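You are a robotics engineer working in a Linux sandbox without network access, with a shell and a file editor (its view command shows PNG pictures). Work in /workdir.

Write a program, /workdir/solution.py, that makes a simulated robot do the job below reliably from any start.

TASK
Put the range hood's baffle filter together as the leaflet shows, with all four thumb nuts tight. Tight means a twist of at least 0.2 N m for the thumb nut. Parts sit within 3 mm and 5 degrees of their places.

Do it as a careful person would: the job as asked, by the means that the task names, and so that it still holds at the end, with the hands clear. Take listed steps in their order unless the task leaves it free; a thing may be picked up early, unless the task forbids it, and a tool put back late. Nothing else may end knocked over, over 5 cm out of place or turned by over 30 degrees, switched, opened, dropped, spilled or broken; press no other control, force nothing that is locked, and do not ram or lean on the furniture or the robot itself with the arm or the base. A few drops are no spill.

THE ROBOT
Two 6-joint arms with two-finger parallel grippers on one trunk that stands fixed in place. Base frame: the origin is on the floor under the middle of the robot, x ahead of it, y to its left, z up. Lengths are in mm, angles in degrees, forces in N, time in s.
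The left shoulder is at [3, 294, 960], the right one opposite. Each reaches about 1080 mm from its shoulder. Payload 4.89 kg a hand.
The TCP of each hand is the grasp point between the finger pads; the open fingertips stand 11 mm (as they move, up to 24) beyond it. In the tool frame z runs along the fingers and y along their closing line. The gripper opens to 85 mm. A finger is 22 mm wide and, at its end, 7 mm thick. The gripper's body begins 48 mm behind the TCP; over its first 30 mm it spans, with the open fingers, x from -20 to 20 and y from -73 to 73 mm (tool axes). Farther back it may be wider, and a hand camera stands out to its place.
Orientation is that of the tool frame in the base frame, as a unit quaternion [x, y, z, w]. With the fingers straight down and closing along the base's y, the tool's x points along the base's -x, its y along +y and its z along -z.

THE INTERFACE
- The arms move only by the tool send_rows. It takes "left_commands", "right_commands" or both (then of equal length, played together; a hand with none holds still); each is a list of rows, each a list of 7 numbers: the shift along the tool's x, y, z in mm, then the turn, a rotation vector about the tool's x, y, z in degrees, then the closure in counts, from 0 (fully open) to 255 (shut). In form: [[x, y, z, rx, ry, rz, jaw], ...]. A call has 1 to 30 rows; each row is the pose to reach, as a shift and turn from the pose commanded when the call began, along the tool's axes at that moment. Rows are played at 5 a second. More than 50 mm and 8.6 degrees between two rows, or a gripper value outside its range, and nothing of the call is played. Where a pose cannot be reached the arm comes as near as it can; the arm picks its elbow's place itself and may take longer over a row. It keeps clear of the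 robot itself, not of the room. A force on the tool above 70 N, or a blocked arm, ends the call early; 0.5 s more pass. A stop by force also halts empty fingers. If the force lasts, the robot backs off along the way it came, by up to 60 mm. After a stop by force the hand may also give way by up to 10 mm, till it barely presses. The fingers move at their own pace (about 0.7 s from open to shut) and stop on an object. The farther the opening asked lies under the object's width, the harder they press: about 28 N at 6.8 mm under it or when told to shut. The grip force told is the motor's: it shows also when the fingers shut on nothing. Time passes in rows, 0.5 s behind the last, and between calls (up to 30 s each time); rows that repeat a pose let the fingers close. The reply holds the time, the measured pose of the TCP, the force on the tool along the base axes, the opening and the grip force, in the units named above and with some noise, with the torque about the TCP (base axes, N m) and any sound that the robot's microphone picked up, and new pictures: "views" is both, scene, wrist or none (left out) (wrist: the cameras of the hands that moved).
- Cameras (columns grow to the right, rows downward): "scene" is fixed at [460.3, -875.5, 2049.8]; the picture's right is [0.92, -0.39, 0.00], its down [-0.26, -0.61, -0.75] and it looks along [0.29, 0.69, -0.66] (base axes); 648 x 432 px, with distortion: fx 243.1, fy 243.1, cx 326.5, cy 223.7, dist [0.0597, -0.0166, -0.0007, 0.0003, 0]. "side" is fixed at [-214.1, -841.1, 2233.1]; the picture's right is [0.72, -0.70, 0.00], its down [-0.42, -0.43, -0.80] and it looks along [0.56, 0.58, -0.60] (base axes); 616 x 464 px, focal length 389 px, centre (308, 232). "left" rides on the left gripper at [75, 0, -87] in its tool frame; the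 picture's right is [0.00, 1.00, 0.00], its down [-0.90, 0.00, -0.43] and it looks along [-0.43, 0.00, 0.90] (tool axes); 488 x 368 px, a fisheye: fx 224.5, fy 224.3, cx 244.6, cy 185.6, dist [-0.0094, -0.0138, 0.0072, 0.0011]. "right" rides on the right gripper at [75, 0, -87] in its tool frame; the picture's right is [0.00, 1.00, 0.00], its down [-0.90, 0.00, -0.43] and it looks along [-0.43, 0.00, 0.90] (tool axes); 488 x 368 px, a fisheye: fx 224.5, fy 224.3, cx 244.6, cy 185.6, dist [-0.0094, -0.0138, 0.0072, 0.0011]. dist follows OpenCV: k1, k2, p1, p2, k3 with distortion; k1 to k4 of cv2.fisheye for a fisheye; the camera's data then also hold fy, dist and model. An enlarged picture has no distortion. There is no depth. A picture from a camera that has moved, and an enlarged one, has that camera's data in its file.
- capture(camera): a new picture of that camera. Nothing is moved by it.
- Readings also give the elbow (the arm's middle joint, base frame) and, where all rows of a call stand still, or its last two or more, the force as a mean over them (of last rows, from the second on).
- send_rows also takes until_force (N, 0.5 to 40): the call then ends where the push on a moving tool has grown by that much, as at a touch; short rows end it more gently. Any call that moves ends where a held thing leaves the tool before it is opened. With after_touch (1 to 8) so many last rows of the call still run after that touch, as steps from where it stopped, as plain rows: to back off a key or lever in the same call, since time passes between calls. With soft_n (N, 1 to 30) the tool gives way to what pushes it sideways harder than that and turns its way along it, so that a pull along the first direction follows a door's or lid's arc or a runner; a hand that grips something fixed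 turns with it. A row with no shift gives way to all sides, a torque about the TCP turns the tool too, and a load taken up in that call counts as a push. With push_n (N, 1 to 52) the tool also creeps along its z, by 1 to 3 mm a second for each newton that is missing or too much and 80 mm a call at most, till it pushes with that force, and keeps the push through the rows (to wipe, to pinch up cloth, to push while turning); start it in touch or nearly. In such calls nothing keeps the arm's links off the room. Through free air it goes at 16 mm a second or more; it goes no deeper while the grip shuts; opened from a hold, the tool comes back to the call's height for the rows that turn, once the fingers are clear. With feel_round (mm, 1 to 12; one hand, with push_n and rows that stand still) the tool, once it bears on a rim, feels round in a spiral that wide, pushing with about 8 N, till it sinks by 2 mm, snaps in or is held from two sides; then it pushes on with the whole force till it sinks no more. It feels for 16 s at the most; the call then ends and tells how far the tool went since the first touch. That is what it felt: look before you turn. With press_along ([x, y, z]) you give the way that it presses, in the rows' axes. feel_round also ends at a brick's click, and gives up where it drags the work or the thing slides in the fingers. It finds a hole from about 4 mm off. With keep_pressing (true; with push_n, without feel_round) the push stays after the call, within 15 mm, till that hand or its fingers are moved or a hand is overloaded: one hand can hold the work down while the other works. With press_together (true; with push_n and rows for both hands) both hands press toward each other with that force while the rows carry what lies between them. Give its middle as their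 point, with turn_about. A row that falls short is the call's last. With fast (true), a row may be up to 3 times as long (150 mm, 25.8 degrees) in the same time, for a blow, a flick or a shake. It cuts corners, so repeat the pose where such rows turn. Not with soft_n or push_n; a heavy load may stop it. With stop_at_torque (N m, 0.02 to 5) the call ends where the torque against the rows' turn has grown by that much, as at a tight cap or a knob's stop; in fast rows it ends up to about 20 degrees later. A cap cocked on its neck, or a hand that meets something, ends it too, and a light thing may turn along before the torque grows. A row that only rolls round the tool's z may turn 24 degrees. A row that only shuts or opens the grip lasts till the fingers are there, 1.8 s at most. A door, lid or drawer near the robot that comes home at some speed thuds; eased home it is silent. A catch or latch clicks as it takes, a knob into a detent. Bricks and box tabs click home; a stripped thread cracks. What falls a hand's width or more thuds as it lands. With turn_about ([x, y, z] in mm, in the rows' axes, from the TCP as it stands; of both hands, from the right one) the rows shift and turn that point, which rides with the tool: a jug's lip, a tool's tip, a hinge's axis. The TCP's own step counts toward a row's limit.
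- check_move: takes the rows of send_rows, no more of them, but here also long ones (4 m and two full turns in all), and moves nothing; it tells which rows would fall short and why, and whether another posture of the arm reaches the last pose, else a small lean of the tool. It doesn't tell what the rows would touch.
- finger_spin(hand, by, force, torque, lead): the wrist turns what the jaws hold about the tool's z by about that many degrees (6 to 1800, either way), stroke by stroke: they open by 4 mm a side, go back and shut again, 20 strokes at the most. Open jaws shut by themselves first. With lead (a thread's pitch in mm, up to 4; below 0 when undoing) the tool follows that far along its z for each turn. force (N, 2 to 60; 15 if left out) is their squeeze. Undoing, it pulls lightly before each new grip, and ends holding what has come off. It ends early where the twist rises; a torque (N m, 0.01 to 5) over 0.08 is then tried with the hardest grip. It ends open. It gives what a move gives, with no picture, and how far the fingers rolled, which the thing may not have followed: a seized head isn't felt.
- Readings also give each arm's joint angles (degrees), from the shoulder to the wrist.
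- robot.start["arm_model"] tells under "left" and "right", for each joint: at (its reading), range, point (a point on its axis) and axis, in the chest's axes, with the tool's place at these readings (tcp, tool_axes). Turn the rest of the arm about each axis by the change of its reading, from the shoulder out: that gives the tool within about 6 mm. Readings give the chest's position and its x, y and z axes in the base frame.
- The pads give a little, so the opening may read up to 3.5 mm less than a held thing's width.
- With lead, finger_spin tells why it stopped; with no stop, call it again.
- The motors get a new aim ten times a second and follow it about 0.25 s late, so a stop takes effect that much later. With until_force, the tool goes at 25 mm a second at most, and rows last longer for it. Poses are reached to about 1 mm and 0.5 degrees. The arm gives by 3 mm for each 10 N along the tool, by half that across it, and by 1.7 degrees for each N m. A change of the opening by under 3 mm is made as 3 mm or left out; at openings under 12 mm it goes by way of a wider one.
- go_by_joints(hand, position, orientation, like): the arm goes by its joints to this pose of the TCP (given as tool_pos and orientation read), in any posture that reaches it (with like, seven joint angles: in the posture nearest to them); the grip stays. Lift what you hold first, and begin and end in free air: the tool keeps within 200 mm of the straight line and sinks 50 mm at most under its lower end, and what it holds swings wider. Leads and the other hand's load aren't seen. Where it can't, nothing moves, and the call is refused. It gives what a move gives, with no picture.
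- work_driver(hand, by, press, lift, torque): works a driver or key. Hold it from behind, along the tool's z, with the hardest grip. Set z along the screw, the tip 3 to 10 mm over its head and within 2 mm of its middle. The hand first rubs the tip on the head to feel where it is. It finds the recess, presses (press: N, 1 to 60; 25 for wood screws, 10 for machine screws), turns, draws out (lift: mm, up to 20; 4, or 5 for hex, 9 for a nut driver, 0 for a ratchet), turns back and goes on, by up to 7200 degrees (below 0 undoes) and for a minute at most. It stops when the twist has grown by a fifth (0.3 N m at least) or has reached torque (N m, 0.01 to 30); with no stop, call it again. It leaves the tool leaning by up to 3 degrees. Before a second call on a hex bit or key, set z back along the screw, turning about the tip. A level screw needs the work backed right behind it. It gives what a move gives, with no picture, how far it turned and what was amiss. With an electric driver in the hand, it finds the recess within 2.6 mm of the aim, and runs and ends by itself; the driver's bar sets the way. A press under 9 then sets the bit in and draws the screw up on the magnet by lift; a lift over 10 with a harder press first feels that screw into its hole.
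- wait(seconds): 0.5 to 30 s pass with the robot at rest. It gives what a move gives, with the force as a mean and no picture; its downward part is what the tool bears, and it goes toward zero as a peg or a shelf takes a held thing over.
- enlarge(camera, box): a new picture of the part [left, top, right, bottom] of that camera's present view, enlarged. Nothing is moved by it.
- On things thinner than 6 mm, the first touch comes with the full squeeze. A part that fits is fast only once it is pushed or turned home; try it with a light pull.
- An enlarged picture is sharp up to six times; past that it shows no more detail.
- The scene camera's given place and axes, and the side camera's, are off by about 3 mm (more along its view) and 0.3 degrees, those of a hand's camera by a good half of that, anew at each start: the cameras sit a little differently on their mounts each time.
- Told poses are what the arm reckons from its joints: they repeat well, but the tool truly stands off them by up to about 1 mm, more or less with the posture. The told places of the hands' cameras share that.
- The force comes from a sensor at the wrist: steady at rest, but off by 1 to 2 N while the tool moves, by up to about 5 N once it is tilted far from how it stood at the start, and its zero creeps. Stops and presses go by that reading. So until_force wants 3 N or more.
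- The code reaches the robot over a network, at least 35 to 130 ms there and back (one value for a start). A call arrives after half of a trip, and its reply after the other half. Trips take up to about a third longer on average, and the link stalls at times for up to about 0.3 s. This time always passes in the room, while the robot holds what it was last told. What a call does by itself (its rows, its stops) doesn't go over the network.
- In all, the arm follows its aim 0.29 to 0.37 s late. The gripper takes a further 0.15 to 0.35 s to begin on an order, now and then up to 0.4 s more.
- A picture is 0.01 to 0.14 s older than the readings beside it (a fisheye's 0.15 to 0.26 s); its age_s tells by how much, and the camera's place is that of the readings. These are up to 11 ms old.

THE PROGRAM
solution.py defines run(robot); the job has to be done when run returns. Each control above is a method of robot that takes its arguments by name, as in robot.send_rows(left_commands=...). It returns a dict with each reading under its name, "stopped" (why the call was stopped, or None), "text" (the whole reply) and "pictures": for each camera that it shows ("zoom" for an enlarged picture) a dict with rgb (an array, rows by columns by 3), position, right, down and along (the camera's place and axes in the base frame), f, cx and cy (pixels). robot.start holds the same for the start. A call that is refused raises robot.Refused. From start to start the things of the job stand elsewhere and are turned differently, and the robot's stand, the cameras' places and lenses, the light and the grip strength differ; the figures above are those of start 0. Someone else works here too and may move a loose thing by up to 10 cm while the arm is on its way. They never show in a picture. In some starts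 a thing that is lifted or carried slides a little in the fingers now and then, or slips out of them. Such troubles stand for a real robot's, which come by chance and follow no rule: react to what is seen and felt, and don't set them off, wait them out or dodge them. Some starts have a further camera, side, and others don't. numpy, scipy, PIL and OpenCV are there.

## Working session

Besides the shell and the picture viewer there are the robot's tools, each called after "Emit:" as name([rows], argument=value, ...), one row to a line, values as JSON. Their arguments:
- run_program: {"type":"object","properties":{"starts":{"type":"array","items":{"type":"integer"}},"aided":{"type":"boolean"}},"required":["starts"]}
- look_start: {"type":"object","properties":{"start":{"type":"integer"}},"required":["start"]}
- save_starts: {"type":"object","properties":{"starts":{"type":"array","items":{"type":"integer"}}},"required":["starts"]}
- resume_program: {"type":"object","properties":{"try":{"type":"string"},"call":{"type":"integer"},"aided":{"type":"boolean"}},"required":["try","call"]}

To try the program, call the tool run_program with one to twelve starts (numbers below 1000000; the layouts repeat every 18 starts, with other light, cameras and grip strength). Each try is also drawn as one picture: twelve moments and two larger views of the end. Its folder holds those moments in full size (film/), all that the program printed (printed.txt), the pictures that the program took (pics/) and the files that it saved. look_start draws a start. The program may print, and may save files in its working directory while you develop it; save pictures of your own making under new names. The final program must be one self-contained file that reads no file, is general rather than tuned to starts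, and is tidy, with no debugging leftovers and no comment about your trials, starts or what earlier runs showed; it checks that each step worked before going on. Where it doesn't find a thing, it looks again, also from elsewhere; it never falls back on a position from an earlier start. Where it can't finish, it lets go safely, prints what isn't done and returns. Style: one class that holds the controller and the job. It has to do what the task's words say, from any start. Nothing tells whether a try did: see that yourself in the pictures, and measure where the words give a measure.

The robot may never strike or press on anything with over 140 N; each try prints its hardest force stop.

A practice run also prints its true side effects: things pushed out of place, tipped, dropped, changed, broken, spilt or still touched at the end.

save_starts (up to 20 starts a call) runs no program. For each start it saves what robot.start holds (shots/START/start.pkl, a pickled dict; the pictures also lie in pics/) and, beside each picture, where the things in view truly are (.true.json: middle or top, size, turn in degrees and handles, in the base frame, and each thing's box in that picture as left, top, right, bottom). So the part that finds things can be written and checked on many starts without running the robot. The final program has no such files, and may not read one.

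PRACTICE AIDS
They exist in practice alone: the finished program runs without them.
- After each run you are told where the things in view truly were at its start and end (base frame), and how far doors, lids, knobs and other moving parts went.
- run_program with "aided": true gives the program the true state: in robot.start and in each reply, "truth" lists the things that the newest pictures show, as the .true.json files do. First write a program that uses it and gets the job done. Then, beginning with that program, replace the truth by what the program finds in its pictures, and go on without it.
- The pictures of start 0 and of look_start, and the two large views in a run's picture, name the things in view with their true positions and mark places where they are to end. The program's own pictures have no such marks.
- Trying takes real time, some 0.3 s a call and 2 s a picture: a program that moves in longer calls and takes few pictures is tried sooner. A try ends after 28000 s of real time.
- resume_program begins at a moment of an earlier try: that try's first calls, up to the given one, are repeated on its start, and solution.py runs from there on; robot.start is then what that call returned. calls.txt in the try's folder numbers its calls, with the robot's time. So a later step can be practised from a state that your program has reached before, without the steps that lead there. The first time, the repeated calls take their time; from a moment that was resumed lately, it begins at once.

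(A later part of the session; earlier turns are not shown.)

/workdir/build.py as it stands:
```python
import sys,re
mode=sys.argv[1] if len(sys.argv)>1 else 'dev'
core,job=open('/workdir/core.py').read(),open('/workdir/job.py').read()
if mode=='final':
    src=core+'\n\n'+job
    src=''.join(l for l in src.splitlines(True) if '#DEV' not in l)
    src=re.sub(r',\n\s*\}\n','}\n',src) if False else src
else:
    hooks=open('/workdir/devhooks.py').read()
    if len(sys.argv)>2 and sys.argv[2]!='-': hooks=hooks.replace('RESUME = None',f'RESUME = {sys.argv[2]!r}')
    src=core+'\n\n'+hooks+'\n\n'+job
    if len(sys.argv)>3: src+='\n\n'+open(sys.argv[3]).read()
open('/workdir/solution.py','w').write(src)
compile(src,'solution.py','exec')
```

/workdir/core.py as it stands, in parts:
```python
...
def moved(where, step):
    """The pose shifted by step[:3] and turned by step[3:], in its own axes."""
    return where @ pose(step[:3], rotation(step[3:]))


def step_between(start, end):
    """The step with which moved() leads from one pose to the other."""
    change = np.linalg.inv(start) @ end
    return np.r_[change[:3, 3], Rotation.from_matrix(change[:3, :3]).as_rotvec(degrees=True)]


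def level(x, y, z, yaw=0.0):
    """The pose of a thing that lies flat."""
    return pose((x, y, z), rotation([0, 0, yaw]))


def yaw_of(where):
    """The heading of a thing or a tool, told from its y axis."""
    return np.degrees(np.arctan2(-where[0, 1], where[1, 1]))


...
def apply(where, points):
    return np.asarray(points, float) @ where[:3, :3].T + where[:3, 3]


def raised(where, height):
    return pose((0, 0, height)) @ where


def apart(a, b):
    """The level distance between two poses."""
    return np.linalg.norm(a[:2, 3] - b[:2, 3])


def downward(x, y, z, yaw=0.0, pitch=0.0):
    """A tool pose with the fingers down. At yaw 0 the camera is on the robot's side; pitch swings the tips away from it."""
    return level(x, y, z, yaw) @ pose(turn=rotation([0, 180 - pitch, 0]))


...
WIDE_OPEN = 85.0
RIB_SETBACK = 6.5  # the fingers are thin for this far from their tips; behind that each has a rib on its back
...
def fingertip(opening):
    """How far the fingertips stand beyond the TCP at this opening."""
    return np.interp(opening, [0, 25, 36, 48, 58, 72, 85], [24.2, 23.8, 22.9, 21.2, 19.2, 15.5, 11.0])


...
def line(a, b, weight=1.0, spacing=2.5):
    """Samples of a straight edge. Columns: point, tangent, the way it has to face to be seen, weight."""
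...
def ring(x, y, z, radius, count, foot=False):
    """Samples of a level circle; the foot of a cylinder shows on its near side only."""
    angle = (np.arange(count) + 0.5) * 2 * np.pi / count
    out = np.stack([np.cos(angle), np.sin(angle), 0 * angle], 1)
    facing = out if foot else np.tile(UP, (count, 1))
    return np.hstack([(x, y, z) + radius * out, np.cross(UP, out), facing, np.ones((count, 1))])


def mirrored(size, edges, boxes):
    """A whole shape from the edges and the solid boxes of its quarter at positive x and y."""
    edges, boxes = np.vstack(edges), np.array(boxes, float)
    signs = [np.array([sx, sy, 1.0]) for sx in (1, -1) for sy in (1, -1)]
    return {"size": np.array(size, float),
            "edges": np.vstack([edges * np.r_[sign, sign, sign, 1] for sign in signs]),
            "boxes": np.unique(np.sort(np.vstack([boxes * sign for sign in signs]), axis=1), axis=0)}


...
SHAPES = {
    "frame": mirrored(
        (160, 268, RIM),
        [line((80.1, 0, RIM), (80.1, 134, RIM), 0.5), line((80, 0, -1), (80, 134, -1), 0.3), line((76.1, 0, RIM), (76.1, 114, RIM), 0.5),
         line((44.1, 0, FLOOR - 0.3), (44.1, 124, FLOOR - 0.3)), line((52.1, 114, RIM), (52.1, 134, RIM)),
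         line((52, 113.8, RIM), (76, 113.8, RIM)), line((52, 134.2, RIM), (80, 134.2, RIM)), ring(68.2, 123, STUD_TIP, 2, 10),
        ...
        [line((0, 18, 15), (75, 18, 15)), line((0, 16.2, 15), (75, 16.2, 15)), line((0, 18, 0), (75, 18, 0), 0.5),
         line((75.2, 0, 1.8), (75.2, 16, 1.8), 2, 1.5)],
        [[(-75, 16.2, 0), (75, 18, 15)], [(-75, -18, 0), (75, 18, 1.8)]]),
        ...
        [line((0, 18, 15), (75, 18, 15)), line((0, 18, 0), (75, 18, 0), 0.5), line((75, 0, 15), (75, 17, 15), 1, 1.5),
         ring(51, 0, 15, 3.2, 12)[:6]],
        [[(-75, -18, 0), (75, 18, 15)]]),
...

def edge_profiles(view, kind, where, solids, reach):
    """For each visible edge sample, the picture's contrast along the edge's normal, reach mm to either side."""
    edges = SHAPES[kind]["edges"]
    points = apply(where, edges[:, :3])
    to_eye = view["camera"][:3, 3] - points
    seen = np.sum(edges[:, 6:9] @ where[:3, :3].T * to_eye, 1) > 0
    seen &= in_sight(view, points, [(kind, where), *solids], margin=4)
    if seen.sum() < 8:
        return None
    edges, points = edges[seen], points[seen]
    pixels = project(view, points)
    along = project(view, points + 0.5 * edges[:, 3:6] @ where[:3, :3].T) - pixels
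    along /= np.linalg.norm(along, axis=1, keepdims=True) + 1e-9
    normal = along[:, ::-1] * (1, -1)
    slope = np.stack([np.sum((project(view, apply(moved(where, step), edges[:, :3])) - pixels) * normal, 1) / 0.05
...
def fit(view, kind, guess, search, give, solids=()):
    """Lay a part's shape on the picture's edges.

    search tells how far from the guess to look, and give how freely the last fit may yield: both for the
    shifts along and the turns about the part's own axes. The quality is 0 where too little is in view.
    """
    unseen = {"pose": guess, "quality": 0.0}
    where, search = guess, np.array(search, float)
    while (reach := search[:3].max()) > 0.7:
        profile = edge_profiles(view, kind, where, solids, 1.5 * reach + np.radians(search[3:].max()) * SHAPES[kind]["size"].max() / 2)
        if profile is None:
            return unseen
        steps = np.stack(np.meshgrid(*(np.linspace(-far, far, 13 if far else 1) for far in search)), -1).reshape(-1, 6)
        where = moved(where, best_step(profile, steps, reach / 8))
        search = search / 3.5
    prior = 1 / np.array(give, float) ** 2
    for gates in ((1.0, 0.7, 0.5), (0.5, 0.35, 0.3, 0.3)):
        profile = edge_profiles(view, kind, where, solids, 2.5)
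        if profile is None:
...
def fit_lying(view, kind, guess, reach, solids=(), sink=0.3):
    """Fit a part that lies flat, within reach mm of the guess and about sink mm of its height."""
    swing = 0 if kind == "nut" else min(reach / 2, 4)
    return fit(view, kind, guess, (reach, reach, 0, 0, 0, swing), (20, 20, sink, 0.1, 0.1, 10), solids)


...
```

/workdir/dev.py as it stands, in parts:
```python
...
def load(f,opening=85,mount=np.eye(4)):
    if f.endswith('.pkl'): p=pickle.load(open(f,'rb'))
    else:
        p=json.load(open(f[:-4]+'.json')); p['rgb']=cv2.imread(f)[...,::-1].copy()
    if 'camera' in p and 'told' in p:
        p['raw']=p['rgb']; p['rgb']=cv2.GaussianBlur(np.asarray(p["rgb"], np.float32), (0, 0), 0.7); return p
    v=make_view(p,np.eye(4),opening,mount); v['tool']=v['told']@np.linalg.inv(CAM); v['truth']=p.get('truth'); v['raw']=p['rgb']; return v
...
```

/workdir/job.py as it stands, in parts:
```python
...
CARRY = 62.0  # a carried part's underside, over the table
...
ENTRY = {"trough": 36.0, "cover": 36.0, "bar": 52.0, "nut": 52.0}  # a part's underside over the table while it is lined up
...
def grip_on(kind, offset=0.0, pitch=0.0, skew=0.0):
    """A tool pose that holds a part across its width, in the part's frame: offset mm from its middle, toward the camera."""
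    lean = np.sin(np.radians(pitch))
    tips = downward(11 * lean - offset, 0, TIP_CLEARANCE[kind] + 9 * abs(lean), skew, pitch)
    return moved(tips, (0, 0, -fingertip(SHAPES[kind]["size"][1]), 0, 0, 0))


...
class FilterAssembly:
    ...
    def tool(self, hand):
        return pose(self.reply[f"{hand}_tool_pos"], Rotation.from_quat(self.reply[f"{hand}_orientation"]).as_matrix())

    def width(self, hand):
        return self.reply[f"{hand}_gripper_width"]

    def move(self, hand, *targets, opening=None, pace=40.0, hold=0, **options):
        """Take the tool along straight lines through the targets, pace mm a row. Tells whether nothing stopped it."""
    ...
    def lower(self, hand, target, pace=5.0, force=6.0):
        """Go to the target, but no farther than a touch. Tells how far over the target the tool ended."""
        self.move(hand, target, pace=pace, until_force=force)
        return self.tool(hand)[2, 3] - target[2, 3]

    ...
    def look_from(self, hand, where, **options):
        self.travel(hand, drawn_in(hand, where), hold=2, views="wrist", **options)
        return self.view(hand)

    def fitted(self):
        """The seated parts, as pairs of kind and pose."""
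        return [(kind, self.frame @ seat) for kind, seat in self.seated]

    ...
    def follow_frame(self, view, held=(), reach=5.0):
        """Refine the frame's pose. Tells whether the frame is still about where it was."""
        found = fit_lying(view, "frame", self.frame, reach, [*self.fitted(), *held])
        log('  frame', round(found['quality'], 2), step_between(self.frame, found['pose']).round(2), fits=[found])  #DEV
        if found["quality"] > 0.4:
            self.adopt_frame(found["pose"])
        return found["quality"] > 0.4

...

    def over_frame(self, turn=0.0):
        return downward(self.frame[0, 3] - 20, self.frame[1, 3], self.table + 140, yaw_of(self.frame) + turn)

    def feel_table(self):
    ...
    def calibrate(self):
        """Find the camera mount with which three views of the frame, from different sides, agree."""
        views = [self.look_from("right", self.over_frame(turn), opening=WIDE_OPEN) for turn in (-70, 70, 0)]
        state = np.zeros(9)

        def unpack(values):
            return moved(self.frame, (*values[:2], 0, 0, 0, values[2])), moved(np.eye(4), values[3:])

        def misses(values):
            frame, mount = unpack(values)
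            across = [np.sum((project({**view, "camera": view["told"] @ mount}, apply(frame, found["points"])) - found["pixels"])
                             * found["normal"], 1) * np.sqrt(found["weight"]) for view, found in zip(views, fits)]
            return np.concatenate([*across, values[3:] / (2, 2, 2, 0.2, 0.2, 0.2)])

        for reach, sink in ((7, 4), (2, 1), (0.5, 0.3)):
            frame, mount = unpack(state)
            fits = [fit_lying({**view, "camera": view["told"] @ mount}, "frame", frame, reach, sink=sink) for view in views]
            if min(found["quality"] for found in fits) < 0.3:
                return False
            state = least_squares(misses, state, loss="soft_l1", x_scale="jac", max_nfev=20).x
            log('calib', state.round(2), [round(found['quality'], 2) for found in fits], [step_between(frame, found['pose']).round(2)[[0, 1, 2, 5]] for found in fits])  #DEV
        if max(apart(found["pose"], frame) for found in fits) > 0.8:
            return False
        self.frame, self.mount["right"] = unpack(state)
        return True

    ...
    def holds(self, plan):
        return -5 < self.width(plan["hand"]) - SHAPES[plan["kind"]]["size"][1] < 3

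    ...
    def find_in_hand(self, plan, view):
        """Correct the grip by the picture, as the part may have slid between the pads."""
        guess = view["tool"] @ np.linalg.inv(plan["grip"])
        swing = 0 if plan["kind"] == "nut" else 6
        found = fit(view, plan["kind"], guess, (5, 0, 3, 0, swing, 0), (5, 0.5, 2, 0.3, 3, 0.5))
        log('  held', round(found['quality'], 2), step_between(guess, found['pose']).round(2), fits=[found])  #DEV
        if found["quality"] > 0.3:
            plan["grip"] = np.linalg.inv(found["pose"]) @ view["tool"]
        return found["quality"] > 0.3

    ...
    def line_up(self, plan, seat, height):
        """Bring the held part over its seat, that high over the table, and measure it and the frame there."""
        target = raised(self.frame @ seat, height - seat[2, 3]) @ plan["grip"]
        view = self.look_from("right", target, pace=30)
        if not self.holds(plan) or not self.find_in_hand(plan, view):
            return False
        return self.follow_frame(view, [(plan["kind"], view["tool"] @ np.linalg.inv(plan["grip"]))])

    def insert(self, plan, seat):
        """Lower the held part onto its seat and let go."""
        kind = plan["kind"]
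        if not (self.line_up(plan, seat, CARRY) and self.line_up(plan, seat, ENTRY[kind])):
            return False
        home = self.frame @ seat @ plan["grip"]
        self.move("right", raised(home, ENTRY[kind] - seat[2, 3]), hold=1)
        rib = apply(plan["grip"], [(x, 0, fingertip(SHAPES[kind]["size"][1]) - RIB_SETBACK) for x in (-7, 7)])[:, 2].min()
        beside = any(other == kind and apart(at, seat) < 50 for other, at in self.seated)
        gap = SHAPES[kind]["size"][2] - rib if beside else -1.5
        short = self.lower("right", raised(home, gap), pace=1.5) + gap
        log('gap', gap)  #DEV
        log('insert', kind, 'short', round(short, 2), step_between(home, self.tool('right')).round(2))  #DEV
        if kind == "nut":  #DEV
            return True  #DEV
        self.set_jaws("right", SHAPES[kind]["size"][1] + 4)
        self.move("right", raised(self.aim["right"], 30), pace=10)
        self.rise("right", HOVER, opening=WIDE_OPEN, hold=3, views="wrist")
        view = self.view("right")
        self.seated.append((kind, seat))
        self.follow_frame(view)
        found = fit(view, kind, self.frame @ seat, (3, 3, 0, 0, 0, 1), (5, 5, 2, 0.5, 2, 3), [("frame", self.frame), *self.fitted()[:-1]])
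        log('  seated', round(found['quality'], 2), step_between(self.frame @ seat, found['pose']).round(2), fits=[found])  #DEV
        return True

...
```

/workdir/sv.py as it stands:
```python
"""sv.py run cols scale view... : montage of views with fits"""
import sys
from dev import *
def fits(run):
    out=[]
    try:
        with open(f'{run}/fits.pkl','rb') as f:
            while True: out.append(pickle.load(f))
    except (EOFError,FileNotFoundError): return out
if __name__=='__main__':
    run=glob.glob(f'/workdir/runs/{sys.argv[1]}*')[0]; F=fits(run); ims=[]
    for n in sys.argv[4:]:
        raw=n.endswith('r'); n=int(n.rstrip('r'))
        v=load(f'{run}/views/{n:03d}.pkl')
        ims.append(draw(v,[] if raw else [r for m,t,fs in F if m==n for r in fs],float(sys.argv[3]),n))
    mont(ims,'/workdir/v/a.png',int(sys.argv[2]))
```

View /workdir/v/a.png

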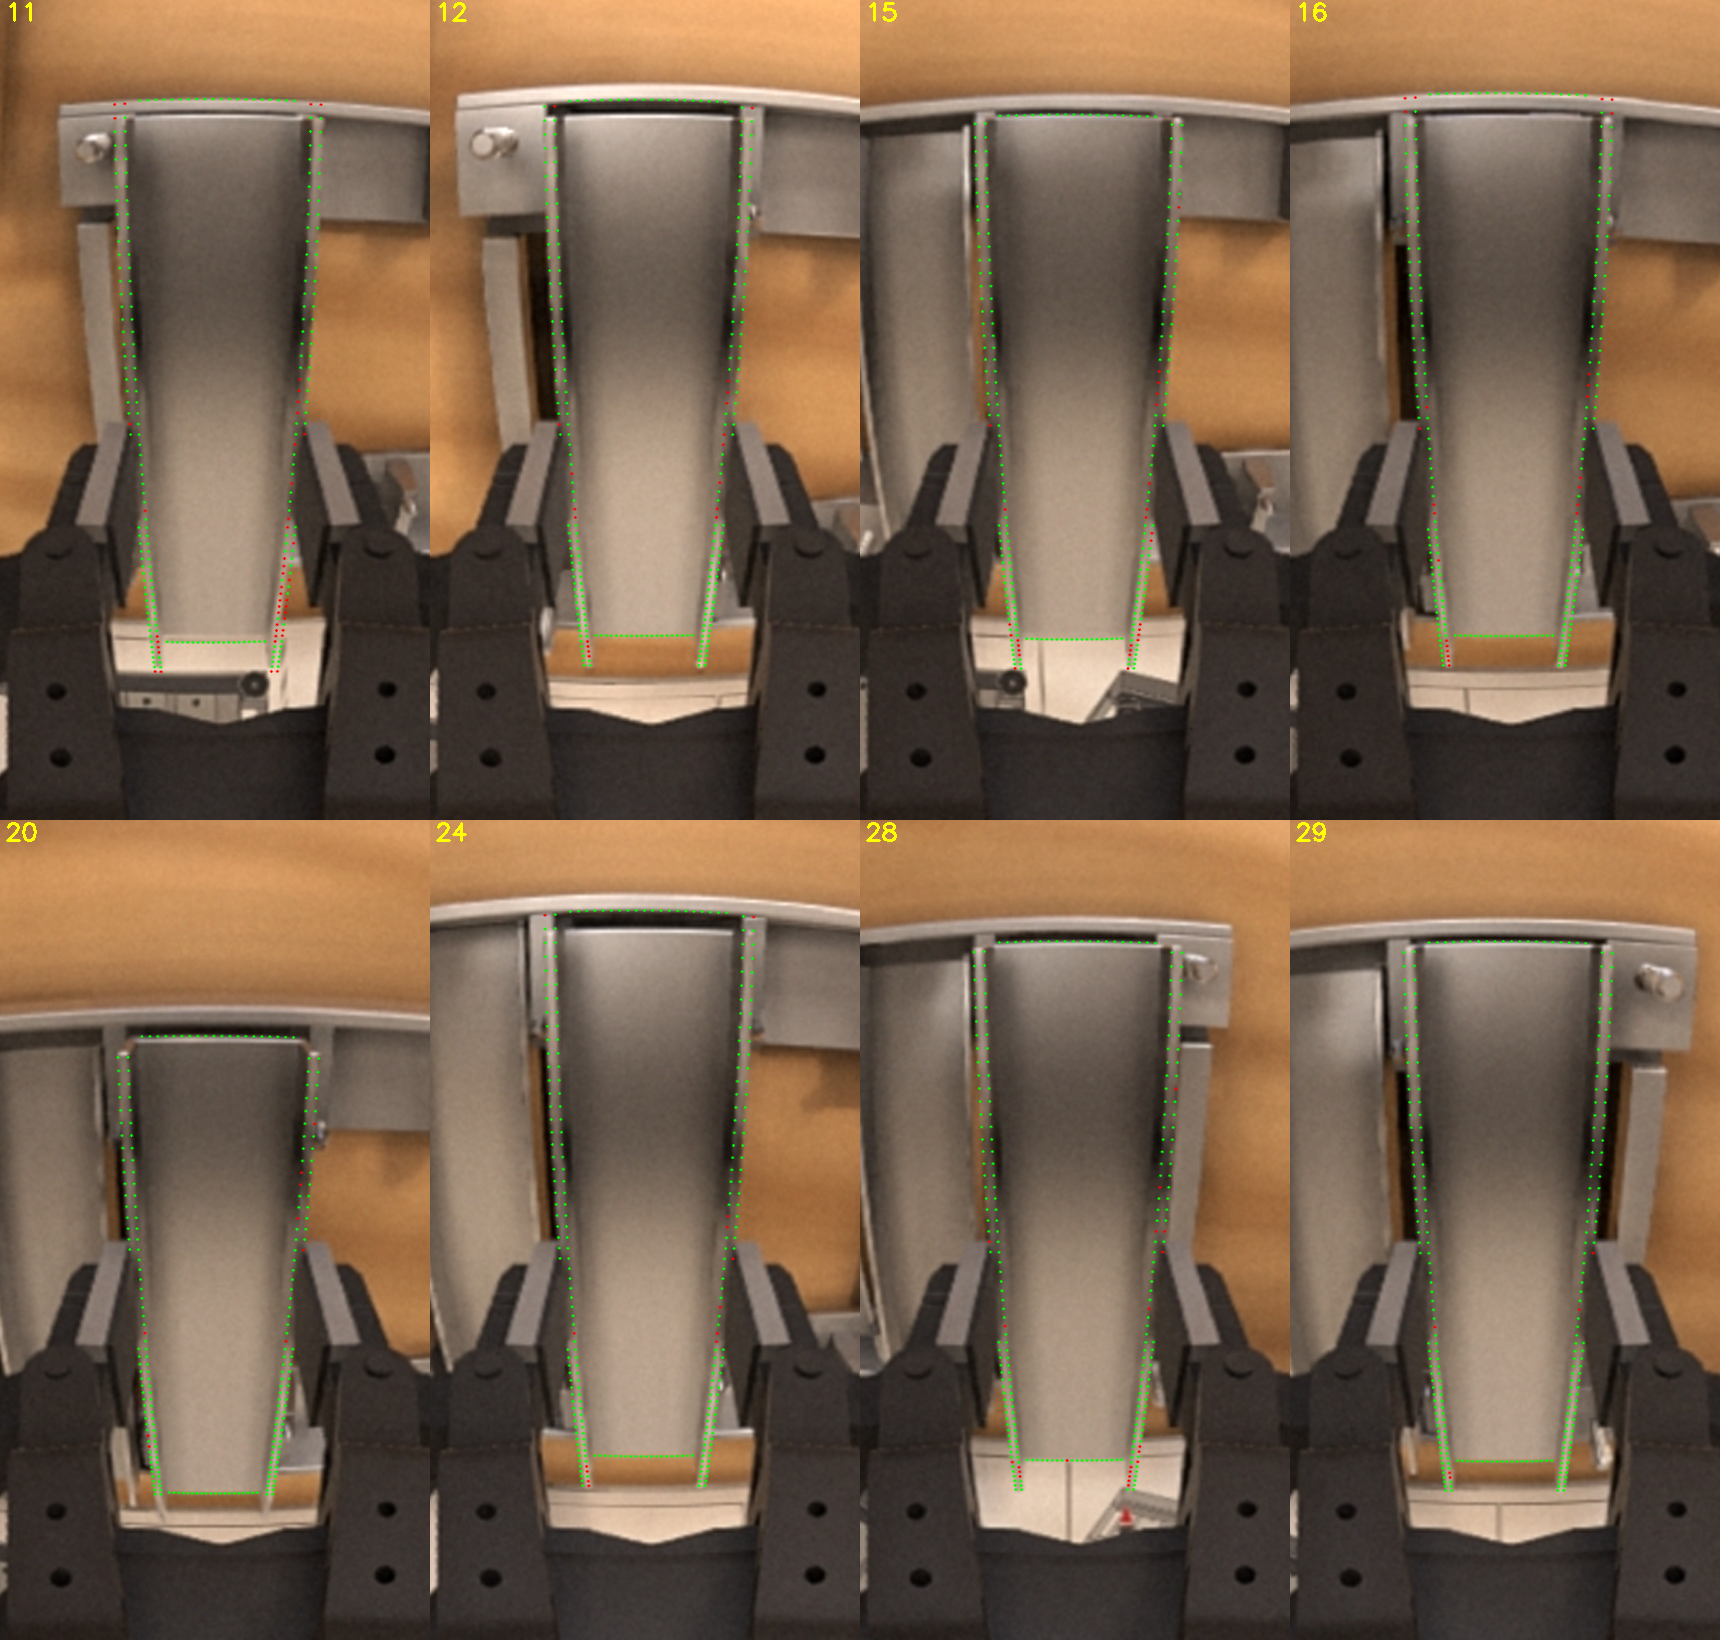

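```bash
cd /workdir && python3 - <<'EOF'
s=open('core.py').read()
s=s.replace('''def mirrored(size''','''def plain_end(x, half_width, z):
    """Samples just inside a part's end, where its face is plain: contrast there speaks against a fit."""
    return np.vstack([line((x - inset, 0, z), (x - inset, half_width, z), -2.5) for inset in np.arange(2, 9, 1.2)])


def mirrored(size''')
s=s.replace('line((75.2, 0, 1.8), (75.2, 16, 1.8), 2, 1.5)]','line((75.2, 0, 1.8), (75.2, 16, 1.8), 2, 1.5), plain_end(75, 12, 1.8)]')
s=s.replace('ring(51, 0, 15, 3.2, 12)[:6]]','ring(51, 0, 15, 3.2, 12)[:6], plain_end(75, 12, 15)]')
s=s.replace('''def edge_profiles(view, kind, where, solids, reach):
    """For each visible edge sample, the picture's contrast along the edge's normal, reach mm to either side."""
    edges = SHAPES[kind]["edges"]
''','''def edge_profiles(view, kind, where, solids, reach, plain=False):
    """For each visible edge sample, the picture's contrast along the edge's normal, reach mm to either side."""
    edges = SHAPES[kind]["edges"]
''')
s=s.replace('''    seen = np.sum(edges[:, 6:9] @ where[:3, :3].T * to_eye, 1) > 0
''','''    seen = (np.sum(edges[:, 6:9] @ where[:3, :3].T * to_eye, 1) > 0) & ((edges[:, 9] > 0) | plain)
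''')
s=s.replace('''        profile = edge_profiles(view, kind, where, solids, 1.5 * reach + np.radians(search[3:].max()) * SHAPES[kind]["size"].max() / 2)
''','''        sweep = np.radians(search[3:].max()) * SHAPES[kind]["size"].max() / 2
        profile = edge_profiles(view, kind, where, solids, 1.5 * reach + sweep, plain=True)
''')
open('core.py','w').write(s)
EOF
cat > h1.py <<'EOF'
from sv import *
exec(open('job.py').read().split('class FilterAssembly')[0])
run='runs/009_start0'; F=fits(run); rng=np.random.default_rng(0)
log=open(run+'/log.txt').read().split('\n'); import re
n=0
for l in log:
    if l.startswith('pick'): kind=l.split()[2]; how=eval(re.search(r'\(.*?\)',l).group())
    if l.startswith(' view'): n=int(l.split()[1])
    if l.startswith(' held'):
        v=load(f'{run}/views/{n:03d}.pkl'); g=v['tool']@np.linalg.inv(grip_on(kind,*how[1:3])); out=[]
        for t in range(8):
            d=np.r_[rng.uniform(-5,5),0,rng.uniform(-3,3),0,rng.uniform(-5,5),0]*(t>0)
            r=fit(v,kind,moved(g,d),(7,0,4,0,7,0),(5,.5,3,.3,5,.5)); out.append([r['quality'],*step_between(g,r['pose'])])
        out=np.array(out); print(n,kind,how[1],out[0].round(2),'spread',np.abs(out-out[0]).max(0).round(1)[[0,1,3,5]])
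EOF
python3 h1.py
```

```text
11 trough 0 [ 0.59  0.3  -0.06  0.1   0.03  0.18 -0.  ] spread [0. 0. 0. 0.]
12 trough 0 [ 0.68  0.21  0.01  0.22  0.   -0.    0.05] spread [0.  0.  0.1 0.1]
15 trough 0 [ 0.61  0.44 -0.13  0.46 -0.03 -0.85 -0.07] spread [0. 0. 0. 0.]
16 trough 0 [ 0.67  0.5   0.2   0.14 -0.04 -0.22 -0.02] spread [0.  0.  0.1 0.1]
19 trough 22 [ 0.61 -0.26 -0.05  1.   -0.02 -0.05 -0.05] spread [0.  1.3 0.2 0.4]
20 trough 22 [ 0.69 -1.21  0.01  1.07 -0.01 -0.56 -0.06] spread [0.  1.3 0.2 0.5]
23 trough 0 [ 0.6  -0.69 -0.04  0.99 -0.   -0.32 -0.11] spread [0.  0.  0.1 0.1]
24 trough 0 [ 0.69 -1.08  0.21  0.99  0.   -0.27 -0.01] spread [0.  0.  0.  0.1]
28 trough 0 [ 0.61  1.71  0.12  0.54 -0.   -0.34 -0.02] spread [0. 0. 0. 0.]
29 trough 0 [ 0.71  1.73  0.03  0.96 -0.01 -0.35  0.02] spread [0.  0.  0.1 0.1]
32 cover 0 [ 0.57 -0.99  0.02  1.44 -0.01 -0.32 -0.13] spread [0. 0. 0. 0.]
33 cover 0 [ 0.59 -0.97  0.07  1.65 -0.01 -0.48 -0.16] spread [0. 0. 0. 0.]
36 cover 0 [ 0.62  1.32 -0.25  0.07  0.   -0.4   0.09] spread [0. 0. 0. 0.]
37 cover 0 [ 0.65  1.33  0.08 -0.01  0.01 -0.44  0.06] spread [0. 0. 0. 0.]
40 cover 0 [ 0.61  0.35 -0.01  0.19 -0.01 -0.4   0.28] spread [0.  0.4 1.7 1.5]
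41 cover 0 [ 0.65 -0.26  0.03  0.43  0.02  0.18  0.24] spread [0. 0. 0. 0.]
44 cover 0 [ 0.58  0.02  0.12 -0.46  0.04 -0.12  0.01] spread [0.2 5.2 1.4 1.9]
45 cover 0 [ 0.63 -0.58 -0.35 -0.5   0.02  0.01 -0.02] spread [0. 0. 0. 0.]
48 bar 46 [ 0.71 -0.48  0.06 -2.11 -0.    0.87  0.24] spread [0.  0.  0.4 0.2]
49 bar 46 [ 0.68 -0.55  0.2  -2.75 -0.01  0.95  0.23] spread [0.  0.1 0.5 0.8]
52 bar 46 [ 0.7  -0.44  0.23 -2.02 -0.02 -0.06  0.15] spread [0.  0.2 0.3 0.5]
53 bar 46 [ 0.63 -0.37 -0.1  -0.21  0.   -0.85  0.09] spread [0.  0.1 0.6 0.3]
```

```bash
cd /workdir && awk '/pick right bar/{c++} c==1' runs/009_start0/log.txt | grep -v seen | cut -c1-190 | head -26; python3 sv.py 009 2 1.6 48 49 50 30r
```

```text
pick right bar (0, 46, 0, 0) True 13.3 [ 700.37 -176.75 740.5 0. 0. -82.55]
 move right [ 694.4 -131.1 821.2 -82.6 0. ] miss [ 0.35 -0.06 0.44 0.09 -0.08 -0.09] F [-0.1, 0.0, 0.0] T [0.02, -0.01, 0.02] w 24.1 0.1 None 366.2 
 move right [ 694.4 -131.1 788.2 -82.6 0. ] miss [ 0.46 -0.15 0.04 0.09 -0.08 -0.09] F [0.2, 0.1, -0.3] T [0.0, 0.03, 0.02] w 24.1 0.0 None 367.5 
 move right [ 694.4 -131.1 766.2 -82.6 0. ] miss [-0.66 -0.09 -0.56 0.09 -0.08 -0.09] F [-0.1, 0.2, -0.4] T [-0.02, -0.01, 0.03] w 24.1 0.0 None 369.3 
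 move right [ 694.4 -131.3 766.4 -82.5 0. ] miss [-0.53 -0.07 -0.44 0.16 0.03 0.25] F [-0.2, 0.2, 0.0] T [-0.06, -0.05, 0.05] w 16.1 21.3 None 371.0 
 move right [ 694.4 -131.4 828.2 -82.6 0. ] miss [-0.01 -0.11 0.14 0.08 0.1 0.36] F [-0.3, 0.4, -1.3] T [0.0, -0.04, 0.01] w 16.1 20.8 None 372.8 
 move right [ 791. -232.6 828.2 94.6 0. ] miss [-0.08 0.68 -0.06 -0.08 0.08 0.02] F [0.0, 0.6, -1.4] T [-0.13, 0.02, 0.02] w 16.1 21.1 None 379.3 
 view 48
 held 0.7 [-0.46 0.04 -1.77 -0. 0.67 0.23]
 frame 0.51 [-0.01 0.65 0.1 -0.02 -0.02 0.47]
 move right [ 791.2 -232.4 819.5 94.9 0.7] miss [ 0.15 -0.19 0.18 -0.12 -0.31 0.1 ] F [0.3, 0.1, -1.1] T [-0.05, 0.04, 0.02] w 16.1 20.8 None 380.9 
 view 49
 held 0.68 [-0.06 0.15 -0.92 -0.01 0.29 0. ]
 frame 0.53 [ 0.56 -0.43 -0.15 0.01 0.02 -0.52]
 move right [ 791.5 -232.2 820.2 94.4 1. ] miss [-0.05 0.28 0.07 -0.13 0.15 0.06] F [-0.1, 0.1, -0.7] T [-0.06, -0.01, 0.01] w 16.1 20.5 None 382.1 
 move right [ 791.5 -232.2 793.7 94.4 1. ] miss [-0.45 -0.15 -2.02 -0.05 0.23 0.06] F [-1.1, -0.9, 3.1] T [-0.09, -0.06, 0.01] w 16.1 20.8 None 386.5 
gap -1.5
insert bar short 0.53 [-0.42 -0.15 -0.52 -0.04 0.23 0.06]
 move right [ 791.5 -232.1 794.1 94.3 0.9] miss [-0.44 -0.03 -0.02 0.28 -0.13 0.05] F [-0.6, 0.1, 1.1] T [0.04, -0.12, 0.02] w 20.3 0.2 None 388.6 
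 move right [ 791.5 -232.1 824.1 94.3 0.9] miss [-0.28 0.38 0.39 0.28 -0.1 0.04] F [0.0, -0.1, -0.4] T [0.01, 0.0, 0.0] w 20.3 0.0 None 390.0 
 move right [ 791.4 -232. 865.5 94.3 1. ] miss [-0.1 0.02 0.2 0.2 -0. 0.03] F [-0.4, -0.6, -0.7] T [0.09, -0.05, 0.0] w 85.0 0.1 None 391.7 
 view 50
 frame 0.52 [-0.29 -0.09 0.07 0.08 0.03 0.1 ]
 seated 0.49 [ 0.59 -0.18 4.86 -0.08 1.64 -0.04]
CHECKPOINT 10 clock 391.7 [('bar', 620, -184, 0.99), ('nut', 644, -548, 0.97), ('nut', 710, -484, 0.96), ('nut', 948, -513, 0.92), ('nut', 956, -595, 0.91), ('nut', 782, -718, 0.63), ('nut',
 move right [ 619.8 -137.7 865.5 -89.5 0. ] miss [-0.49 -0.32 0.1 0.32 -0.16 -0.27] F [0.0, -0.4, 0.1] T [0.07, 0.0, 0.02] w 85.0 0.1 None 398.5 
```

View /workdir/v/a.png

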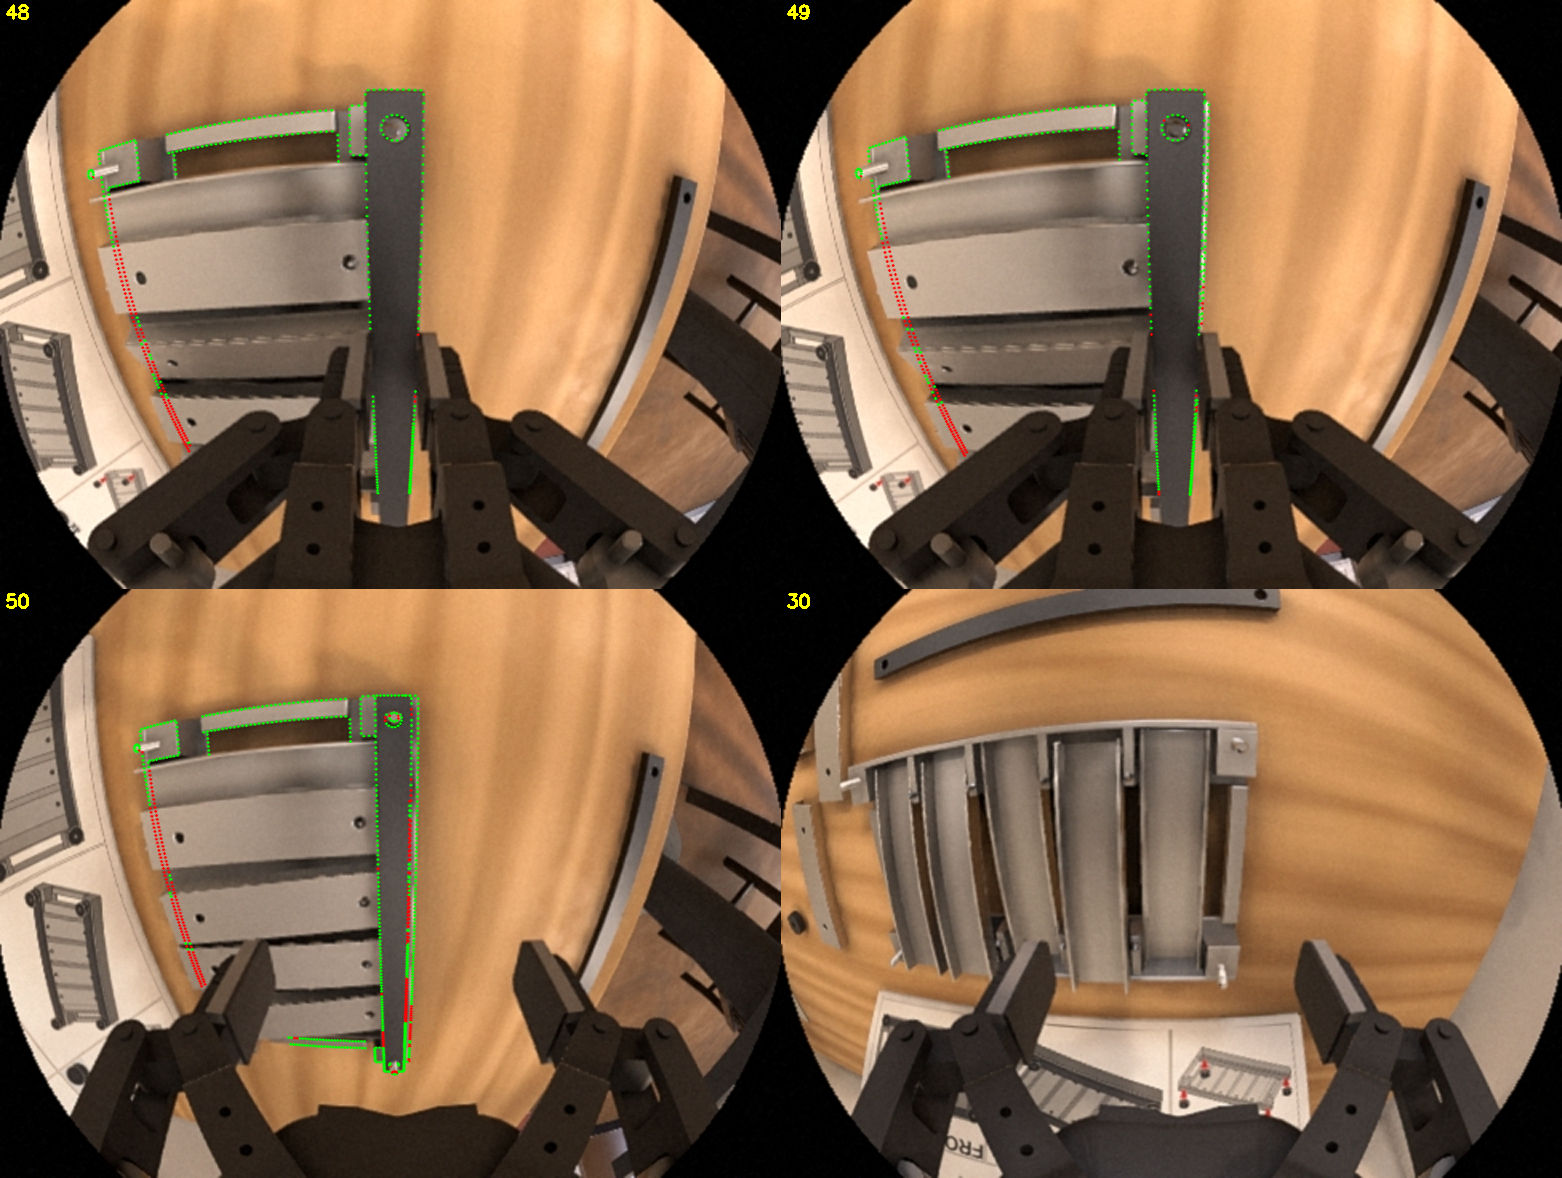

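```bash
cd /workdir && python3 - <<'EOF'
s=open('job.py').read()
s=s.replace('''        found = fit_lying(view, "frame", self.frame, reach, [*self.fitted(), *held])
''','''        solids = [*self.fitted(), *held]
        found = fit_lying(view, "frame", self.frame, reach, solids)
        if held and np.all(np.abs(step_between(self.frame, found["pose"])[[0, 1, 5]]) < (2, 2, 0.8)):
            log('  frame free', round(found['quality'], 2), step_between(self.frame, found['pose']).round(2))  #DEV
            found = fit(view, "frame", self.frame, (1.5, 1.5, 0, 0, 0, 0), (2, 2, 0.3, 0.03, 0.03, 0.02), solids)
''')
s=s.replace('''    def over_frame(self, turn=0.0):
        return downward(self.frame[0, 3] - 20, self.frame[1, 3], self.table + 140, yaw_of(self.frame) + turn)
''','''    def over_frame(self, turn=0.0, height=140.0):
        return downward(self.frame[0, 3] - 20, self.frame[1, 3], self.table + height, yaw_of(self.frame) + turn)
''')
s=s.replace('''        views = [self.look_from("right", self.over_frame(turn), opening=WIDE_OPEN) for turn in (-70, 70, 0)]
''','''        views = [self.look_from("right", self.over_frame(turn, height), opening=WIDE_OPEN)
                 for turn, height in ((-70, 140), (70, 110), (0, 140), (0, 70))]
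''').replace('with which three views','with which views')
s=s.replace('''        swing = 0 if plan["kind"] == "nut" else 6
        found = fit(view, plan["kind"], guess, (5, 0, 3, 0, swing, 0), (5, 0.5, 2, 0.3, 3, 0.5))
        log('  held', round(found['quality'], 2), step_between(guess, found['pose']).round(2), fits=[found])  #DEV
''','''        found = fit(view, plan["kind"], guess, (7, 0, 4, 0, 8, 0), (5, 0.5, 3, 0.3, 5, 0.5))
        log('  held free', round(found['quality'], 2), step_between(guess, found['pose']).round(2))  #DEV
        unslid = fit(view, plan["kind"], guess, (2, 0, 0, 0, 0, 0), (5, 0.5, 0.05, 0.1, 0.03, 0.5))
        if unslid["quality"] > 0.9 * found["quality"] and np.all(np.abs(step_between(guess, found["pose"])[[0, 2, 4]]) < (3, 3, 1.5)):
            found = unslid
        log('  held', round(found['quality'], 2), round(unslid['quality'], 2), step_between(guess, found['pose']).round(2), fits=[found])  #DEV
''')
a=s.index('    def insert(self'); b=s.index('        if kind == "nut":  #DEV')
s=s[:a]+'''    def enter(self, plan, seat):
        """Lower the held part into its seat, as far as the fingers fit beside its neighbours. Tells whether it went in."""
        kind = plan["kind"]
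        beside = any(other == kind and apart(at, seat) < 50 for other, at in self.seated)
        for nudge in ((0, 0), (0.9, 0), (-0.9, 0), (0, 1), (0, -1)):
            if not self.line_up(plan, seat, ENTRY[kind]):
                return False
            home = self.frame @ seat @ level(*nudge, 0) @ plan["grip"]
            ribs = apply(plan["grip"], [(x, 0, fingertip(self.width("right")) - RIB_SETBACK) for x in (-7, 7)])
            gap = max(SHAPES[kind]["size"][2] - ribs[:, 2].min() if beside else 0, 0) or -1.5
            self.move("right", raised(home, ENTRY[kind] - seat[2, 3]), hold=1)
            short = self.lower("right", raised(home, gap), pace=1.5) + gap
            log('insert', kind, 'gap', round(gap, 2), 'short', round(short, 2), step_between(home, self.tool('right')).round(2))  #DEV
            if short < max(gap, 0) + 2.5 or kind == "nut":
                return self.holds(plan)
            self.move("right", raised(home, ENTRY[kind] + 10 - seat[2, 3]), pace=10)
        return False

    def insert(self, plan, seat):
        """Lower the held part onto its seat and let go."""
        kind = plan["kind"]
        if not (self.line_up(plan, seat, CARRY) and self.enter(plan, seat)):
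            return False
'''+s[b:]
open('job.py','w').write(s)
EOF
python3 build.py dev
```

```text
(no output)
```

Emit:
run_program(starts=[0,4,11], aided=true)

```text
start 0: the program ran to its end; ended at 454 s after 178 calls; force stops 0; side effects: none; picture: runs/010_start0/film.png
truly, at the start (base frame, mm): filter frame middle [856.0, -181.0, 763.0], turned 95.0 degrees; grease trough middle [698.0, -3.0, 747.0], turned -93.0 degrees; grease trough middle [710.0, 62.0, 747.0], turned -92.0 degrees; grease trough middle [720.0, 152.0, 747.0], turned -116.0 degrees; grease trough middle [883.0, 4.0, 747.0], turned -82.0 degrees; grease trough middle [858.0, 134.0, 747.0], turned 165.0 degrees; baffle cover middle [738.0, -364.0, 747.0], turned -91.0 degrees; baffle cover middle [695.0, -428.0, 747.0], turned -85.0 degrees; baffle cover middle [785.0, -562.0, 747.0], turned -81.0 degrees; baffle cover middle [888.0, -428.0, 747.0], turned -95.0 degrees; clamp bar middle [622.0, -185.0, 744.0], turned -89.0 degrees; clamp bar middle [701.0, -177.0, 744.0], turned -83.0 degrees; thumb nut middle [710.0, -486.0, 748.0], turned 149.0 degrees; thumb nut middle [645.0, -546.0, 748.0], turned -91.0 degrees; thumb nut middle [956.0, -596.0, 748.0], turned 23.0 degrees; thumb nut middle [949.0, -513.0, 748.0], turned -76.0 degrees
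truly, at the end (base frame, mm): filter frame middle [856.0, -181.0, 763.0], turned 95.0 degrees; grease trough middle [863.0, -274.0, 752.0], turned -85.0 degrees; grease trough middle [860.0, -228.0, 752.0], turned -85.0 degrees; grease trough middle [853.0, -136.0, 752.0], turned -85.0 degrees; grease trough middle [856.0, -182.0, 752.0], turned -85.0 degrees; grease trough middle [849.0, -90.0, 752.0], turned 95.0 degrees; baffle cover middle [855.0, -157.0, 760.0], turned -85.0 degrees; baffle cover middle [858.0, -204.0, 760.0], turned -85.0 degrees; baffle cover middle [862.0, -250.0, 759.0], turned -85.0 degrees; baffle cover middle [851.0, -112.0, 760.0], turned -85.0 degrees; clamp bar middle [924.0, -175.0, 771.0], turned 95.0 degrees; clamp bar middle [789.0, -187.0, 771.0], turned 95.0 degrees; thumb nut middle [710.0, -486.0, 748.0], turned 149.0 degrees; thumb nut middle [645.0, -546.0, 748.0], turned -91.0 degrees; thumb nut middle [956.0, -596.0, 748.0], turned 23.0 degrees; thumb nut middle [949.0, -513.0, 748.0], turned -76.0 degrees

start 4: the program ran to its end; ended at 464 s after 190 calls; force stops 0; side effects: none; picture: runs/010_start4/film.png
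truly, at the start (base frame, mm): filter frame middle [863.0, -177.0, 763.0], turned -90.0 degrees; grease trough middle [905.0, 155.0, 747.0], turned 117.0 degrees; grease trough middle [695.0, 59.0, 747.0], turned -87.0 degrees; grease trough middle [691.0, 137.0, 747.0], turned -80.0 degrees; grease trough middle [890.0, -5.0, 747.0], turned -88.0 degrees; grease trough middle [970.0, 69.0, 747.0], turned -91.0 degrees; baffle cover middle [716.0, -374.0, 747.0], turned -95.0 degrees; baffle cover middle [708.0, -456.0, 747.0], turned -84.0 degrees; baffle cover middle [886.0, -381.0, 747.0], turned -88.0 degrees; baffle cover middle [909.0, -459.0, 747.0], turned -84.0 degrees; clamp bar middle [748.0, -129.0, 744.0], turned -91.0 degrees; clamp bar middle [666.0, -176.0, 744.0], turned 92.0 degrees; thumb nut middle [1050.0, -478.0, 748.0], turned 41.0 degrees; thumb nut middle [933.0, -586.0, 748.0], turned 132.0 degrees; thumb nut middle [802.0, -577.0, 748.0], turned 117.0 degrees; thumb nut middle [634.0, -518.0, 748.0], turned -150.0 degrees
truly, at the end (base frame, mm): filter frame middle [863.0, -177.0, 763.0], turned -90.0 degrees; grease trough middle [863.0, -131.0, 752.0], turned 90.0 degrees; grease trough middle [863.0, -269.0, 752.0], turned -90.0 degrees; grease trough middle [863.0, -223.0, 752.0], turned -90.0 degrees; grease trough middle [863.0, -177.0, 752.0], turned -90.0 degrees; grease trough middle [862.0, -85.0, 752.0], turned -90.0 degrees; baffle cover middle [864.0, -200.0, 759.0], turned -89.0 degrees; baffle cover middle [864.0, -245.0, 759.0], turned -90.0 degrees; baffle cover middle [864.0, -108.0, 759.0], turned -90.0 degrees; baffle cover middle [863.0, -153.0, 760.0], turned -90.0 degrees; clamp bar middle [795.0, -177.0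, 771.0], turned -90.0 degrees; clamp bar middle [931.0, -177.0, 771.0], turned -90.0 degrees; thumb nut middle [1050.0, -478.0, 748.0], turned 41.0 degrees; thumb nut middle [933.0, -586.0, 748.0], turned 132.0 degrees; thumb nut middle [802.0, -577.0, 748.0], turned 117.0 degrees; thumb nut middle [634.0, -518.0, 748.0], turned -150.0 degrees

start 11: the program ran to its end; ended at 464 s after 190 calls; force stops 0; side effects: none; picture: runs/010_start11/film.png
truly, at the start (base frame, mm): filter frame middle [804.0, -193.0, 763.0], turned -85.0 degrees; grease trough middle [696.0, -4.0, 747.0], turned -88.0 degrees; grease trough middle [740.0, 89.0, 747.0], turned -96.0 degrees; grease trough middle [742.0, 182.0, 747.0], turned -104.0 degrees; grease trough middle [893.0, -7.0, 747.0], turned -93.0 degrees; grease trough middle [979.0, 127.0, 747.0], turned 106.0 degrees; baffle cover middle [710.0, -375.0, 747.0], turned -91.0 degrees; baffle cover middle [758.0, -487.0, 747.0], turned -84.0 degrees; baffle cover middle [898.0, -382.0, 747.0], turned -97.0 degrees; baffle cover middle [950.0, -507.0, 747.0], turned 85.0 degrees; clamp bar middle [654.0, -194.0, 744.0], turned -92.0 degrees; clamp bar middle [601.0, -232.0, 744.0], turned -93.0 degrees; thumb nut middle [634.0, -435.0, 748.0], turned -112.0 degrees; thumb nut middle [852.0, -587.0, 748.0], turned -25.0 degrees; thumb nut middle [729.0, -564.0, 748.0], turned 75.0 degrees; thumb nut middle [1069.0, -565.0, 748.0], turned 76.0 degrees
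truly, at the end (base frame, mm): filter frame middle [804.0, -193.0, 763.0], turned -85.0 degrees; grease trough middle [812.0, -285.0, 752.0], turned -85.0 degrees; grease trough middle [809.0, -239.0, 752.0], turned -85.0 degrees; grease trough middle [801.0, -147.0, 752.0], turned -85.0 degrees; grease trough middle [804.0, -194.0, 752.0], turned -85.0 degrees; grease trough middle [796.0, -101.0, 752.0], turned 95.0 degrees; baffle cover middle [797.0, -124.0, 759.0], turned -85.0 degrees; baffle cover middle [806.0, -215.0, 760.0], turned -85.0 degrees; baffle cover middle [802.0, -169.0, 760.0], turned -85.0 degrees; baffle cover middle [810.0, -262.0, 759.0], turned 95.0 degrees; clamp bar middle [736.0, -199.0, 771.0], turned -85.0 degrees; clamp bar middle [871.0, -186.0, 771.0], turned -85.0 degrees; thumb nut middle [634.0, -435.0, 748.0], turned -112.0 degrees; thumb nut middle [852.0, -587.0, 748.0], turned -25.0 degrees; thumb nut middle [729.0, -564.0, 748.0], turned 75.0 degrees; thumb nut middle [1069.0, -565.0, 748.0], turned 76.0 degrees
```

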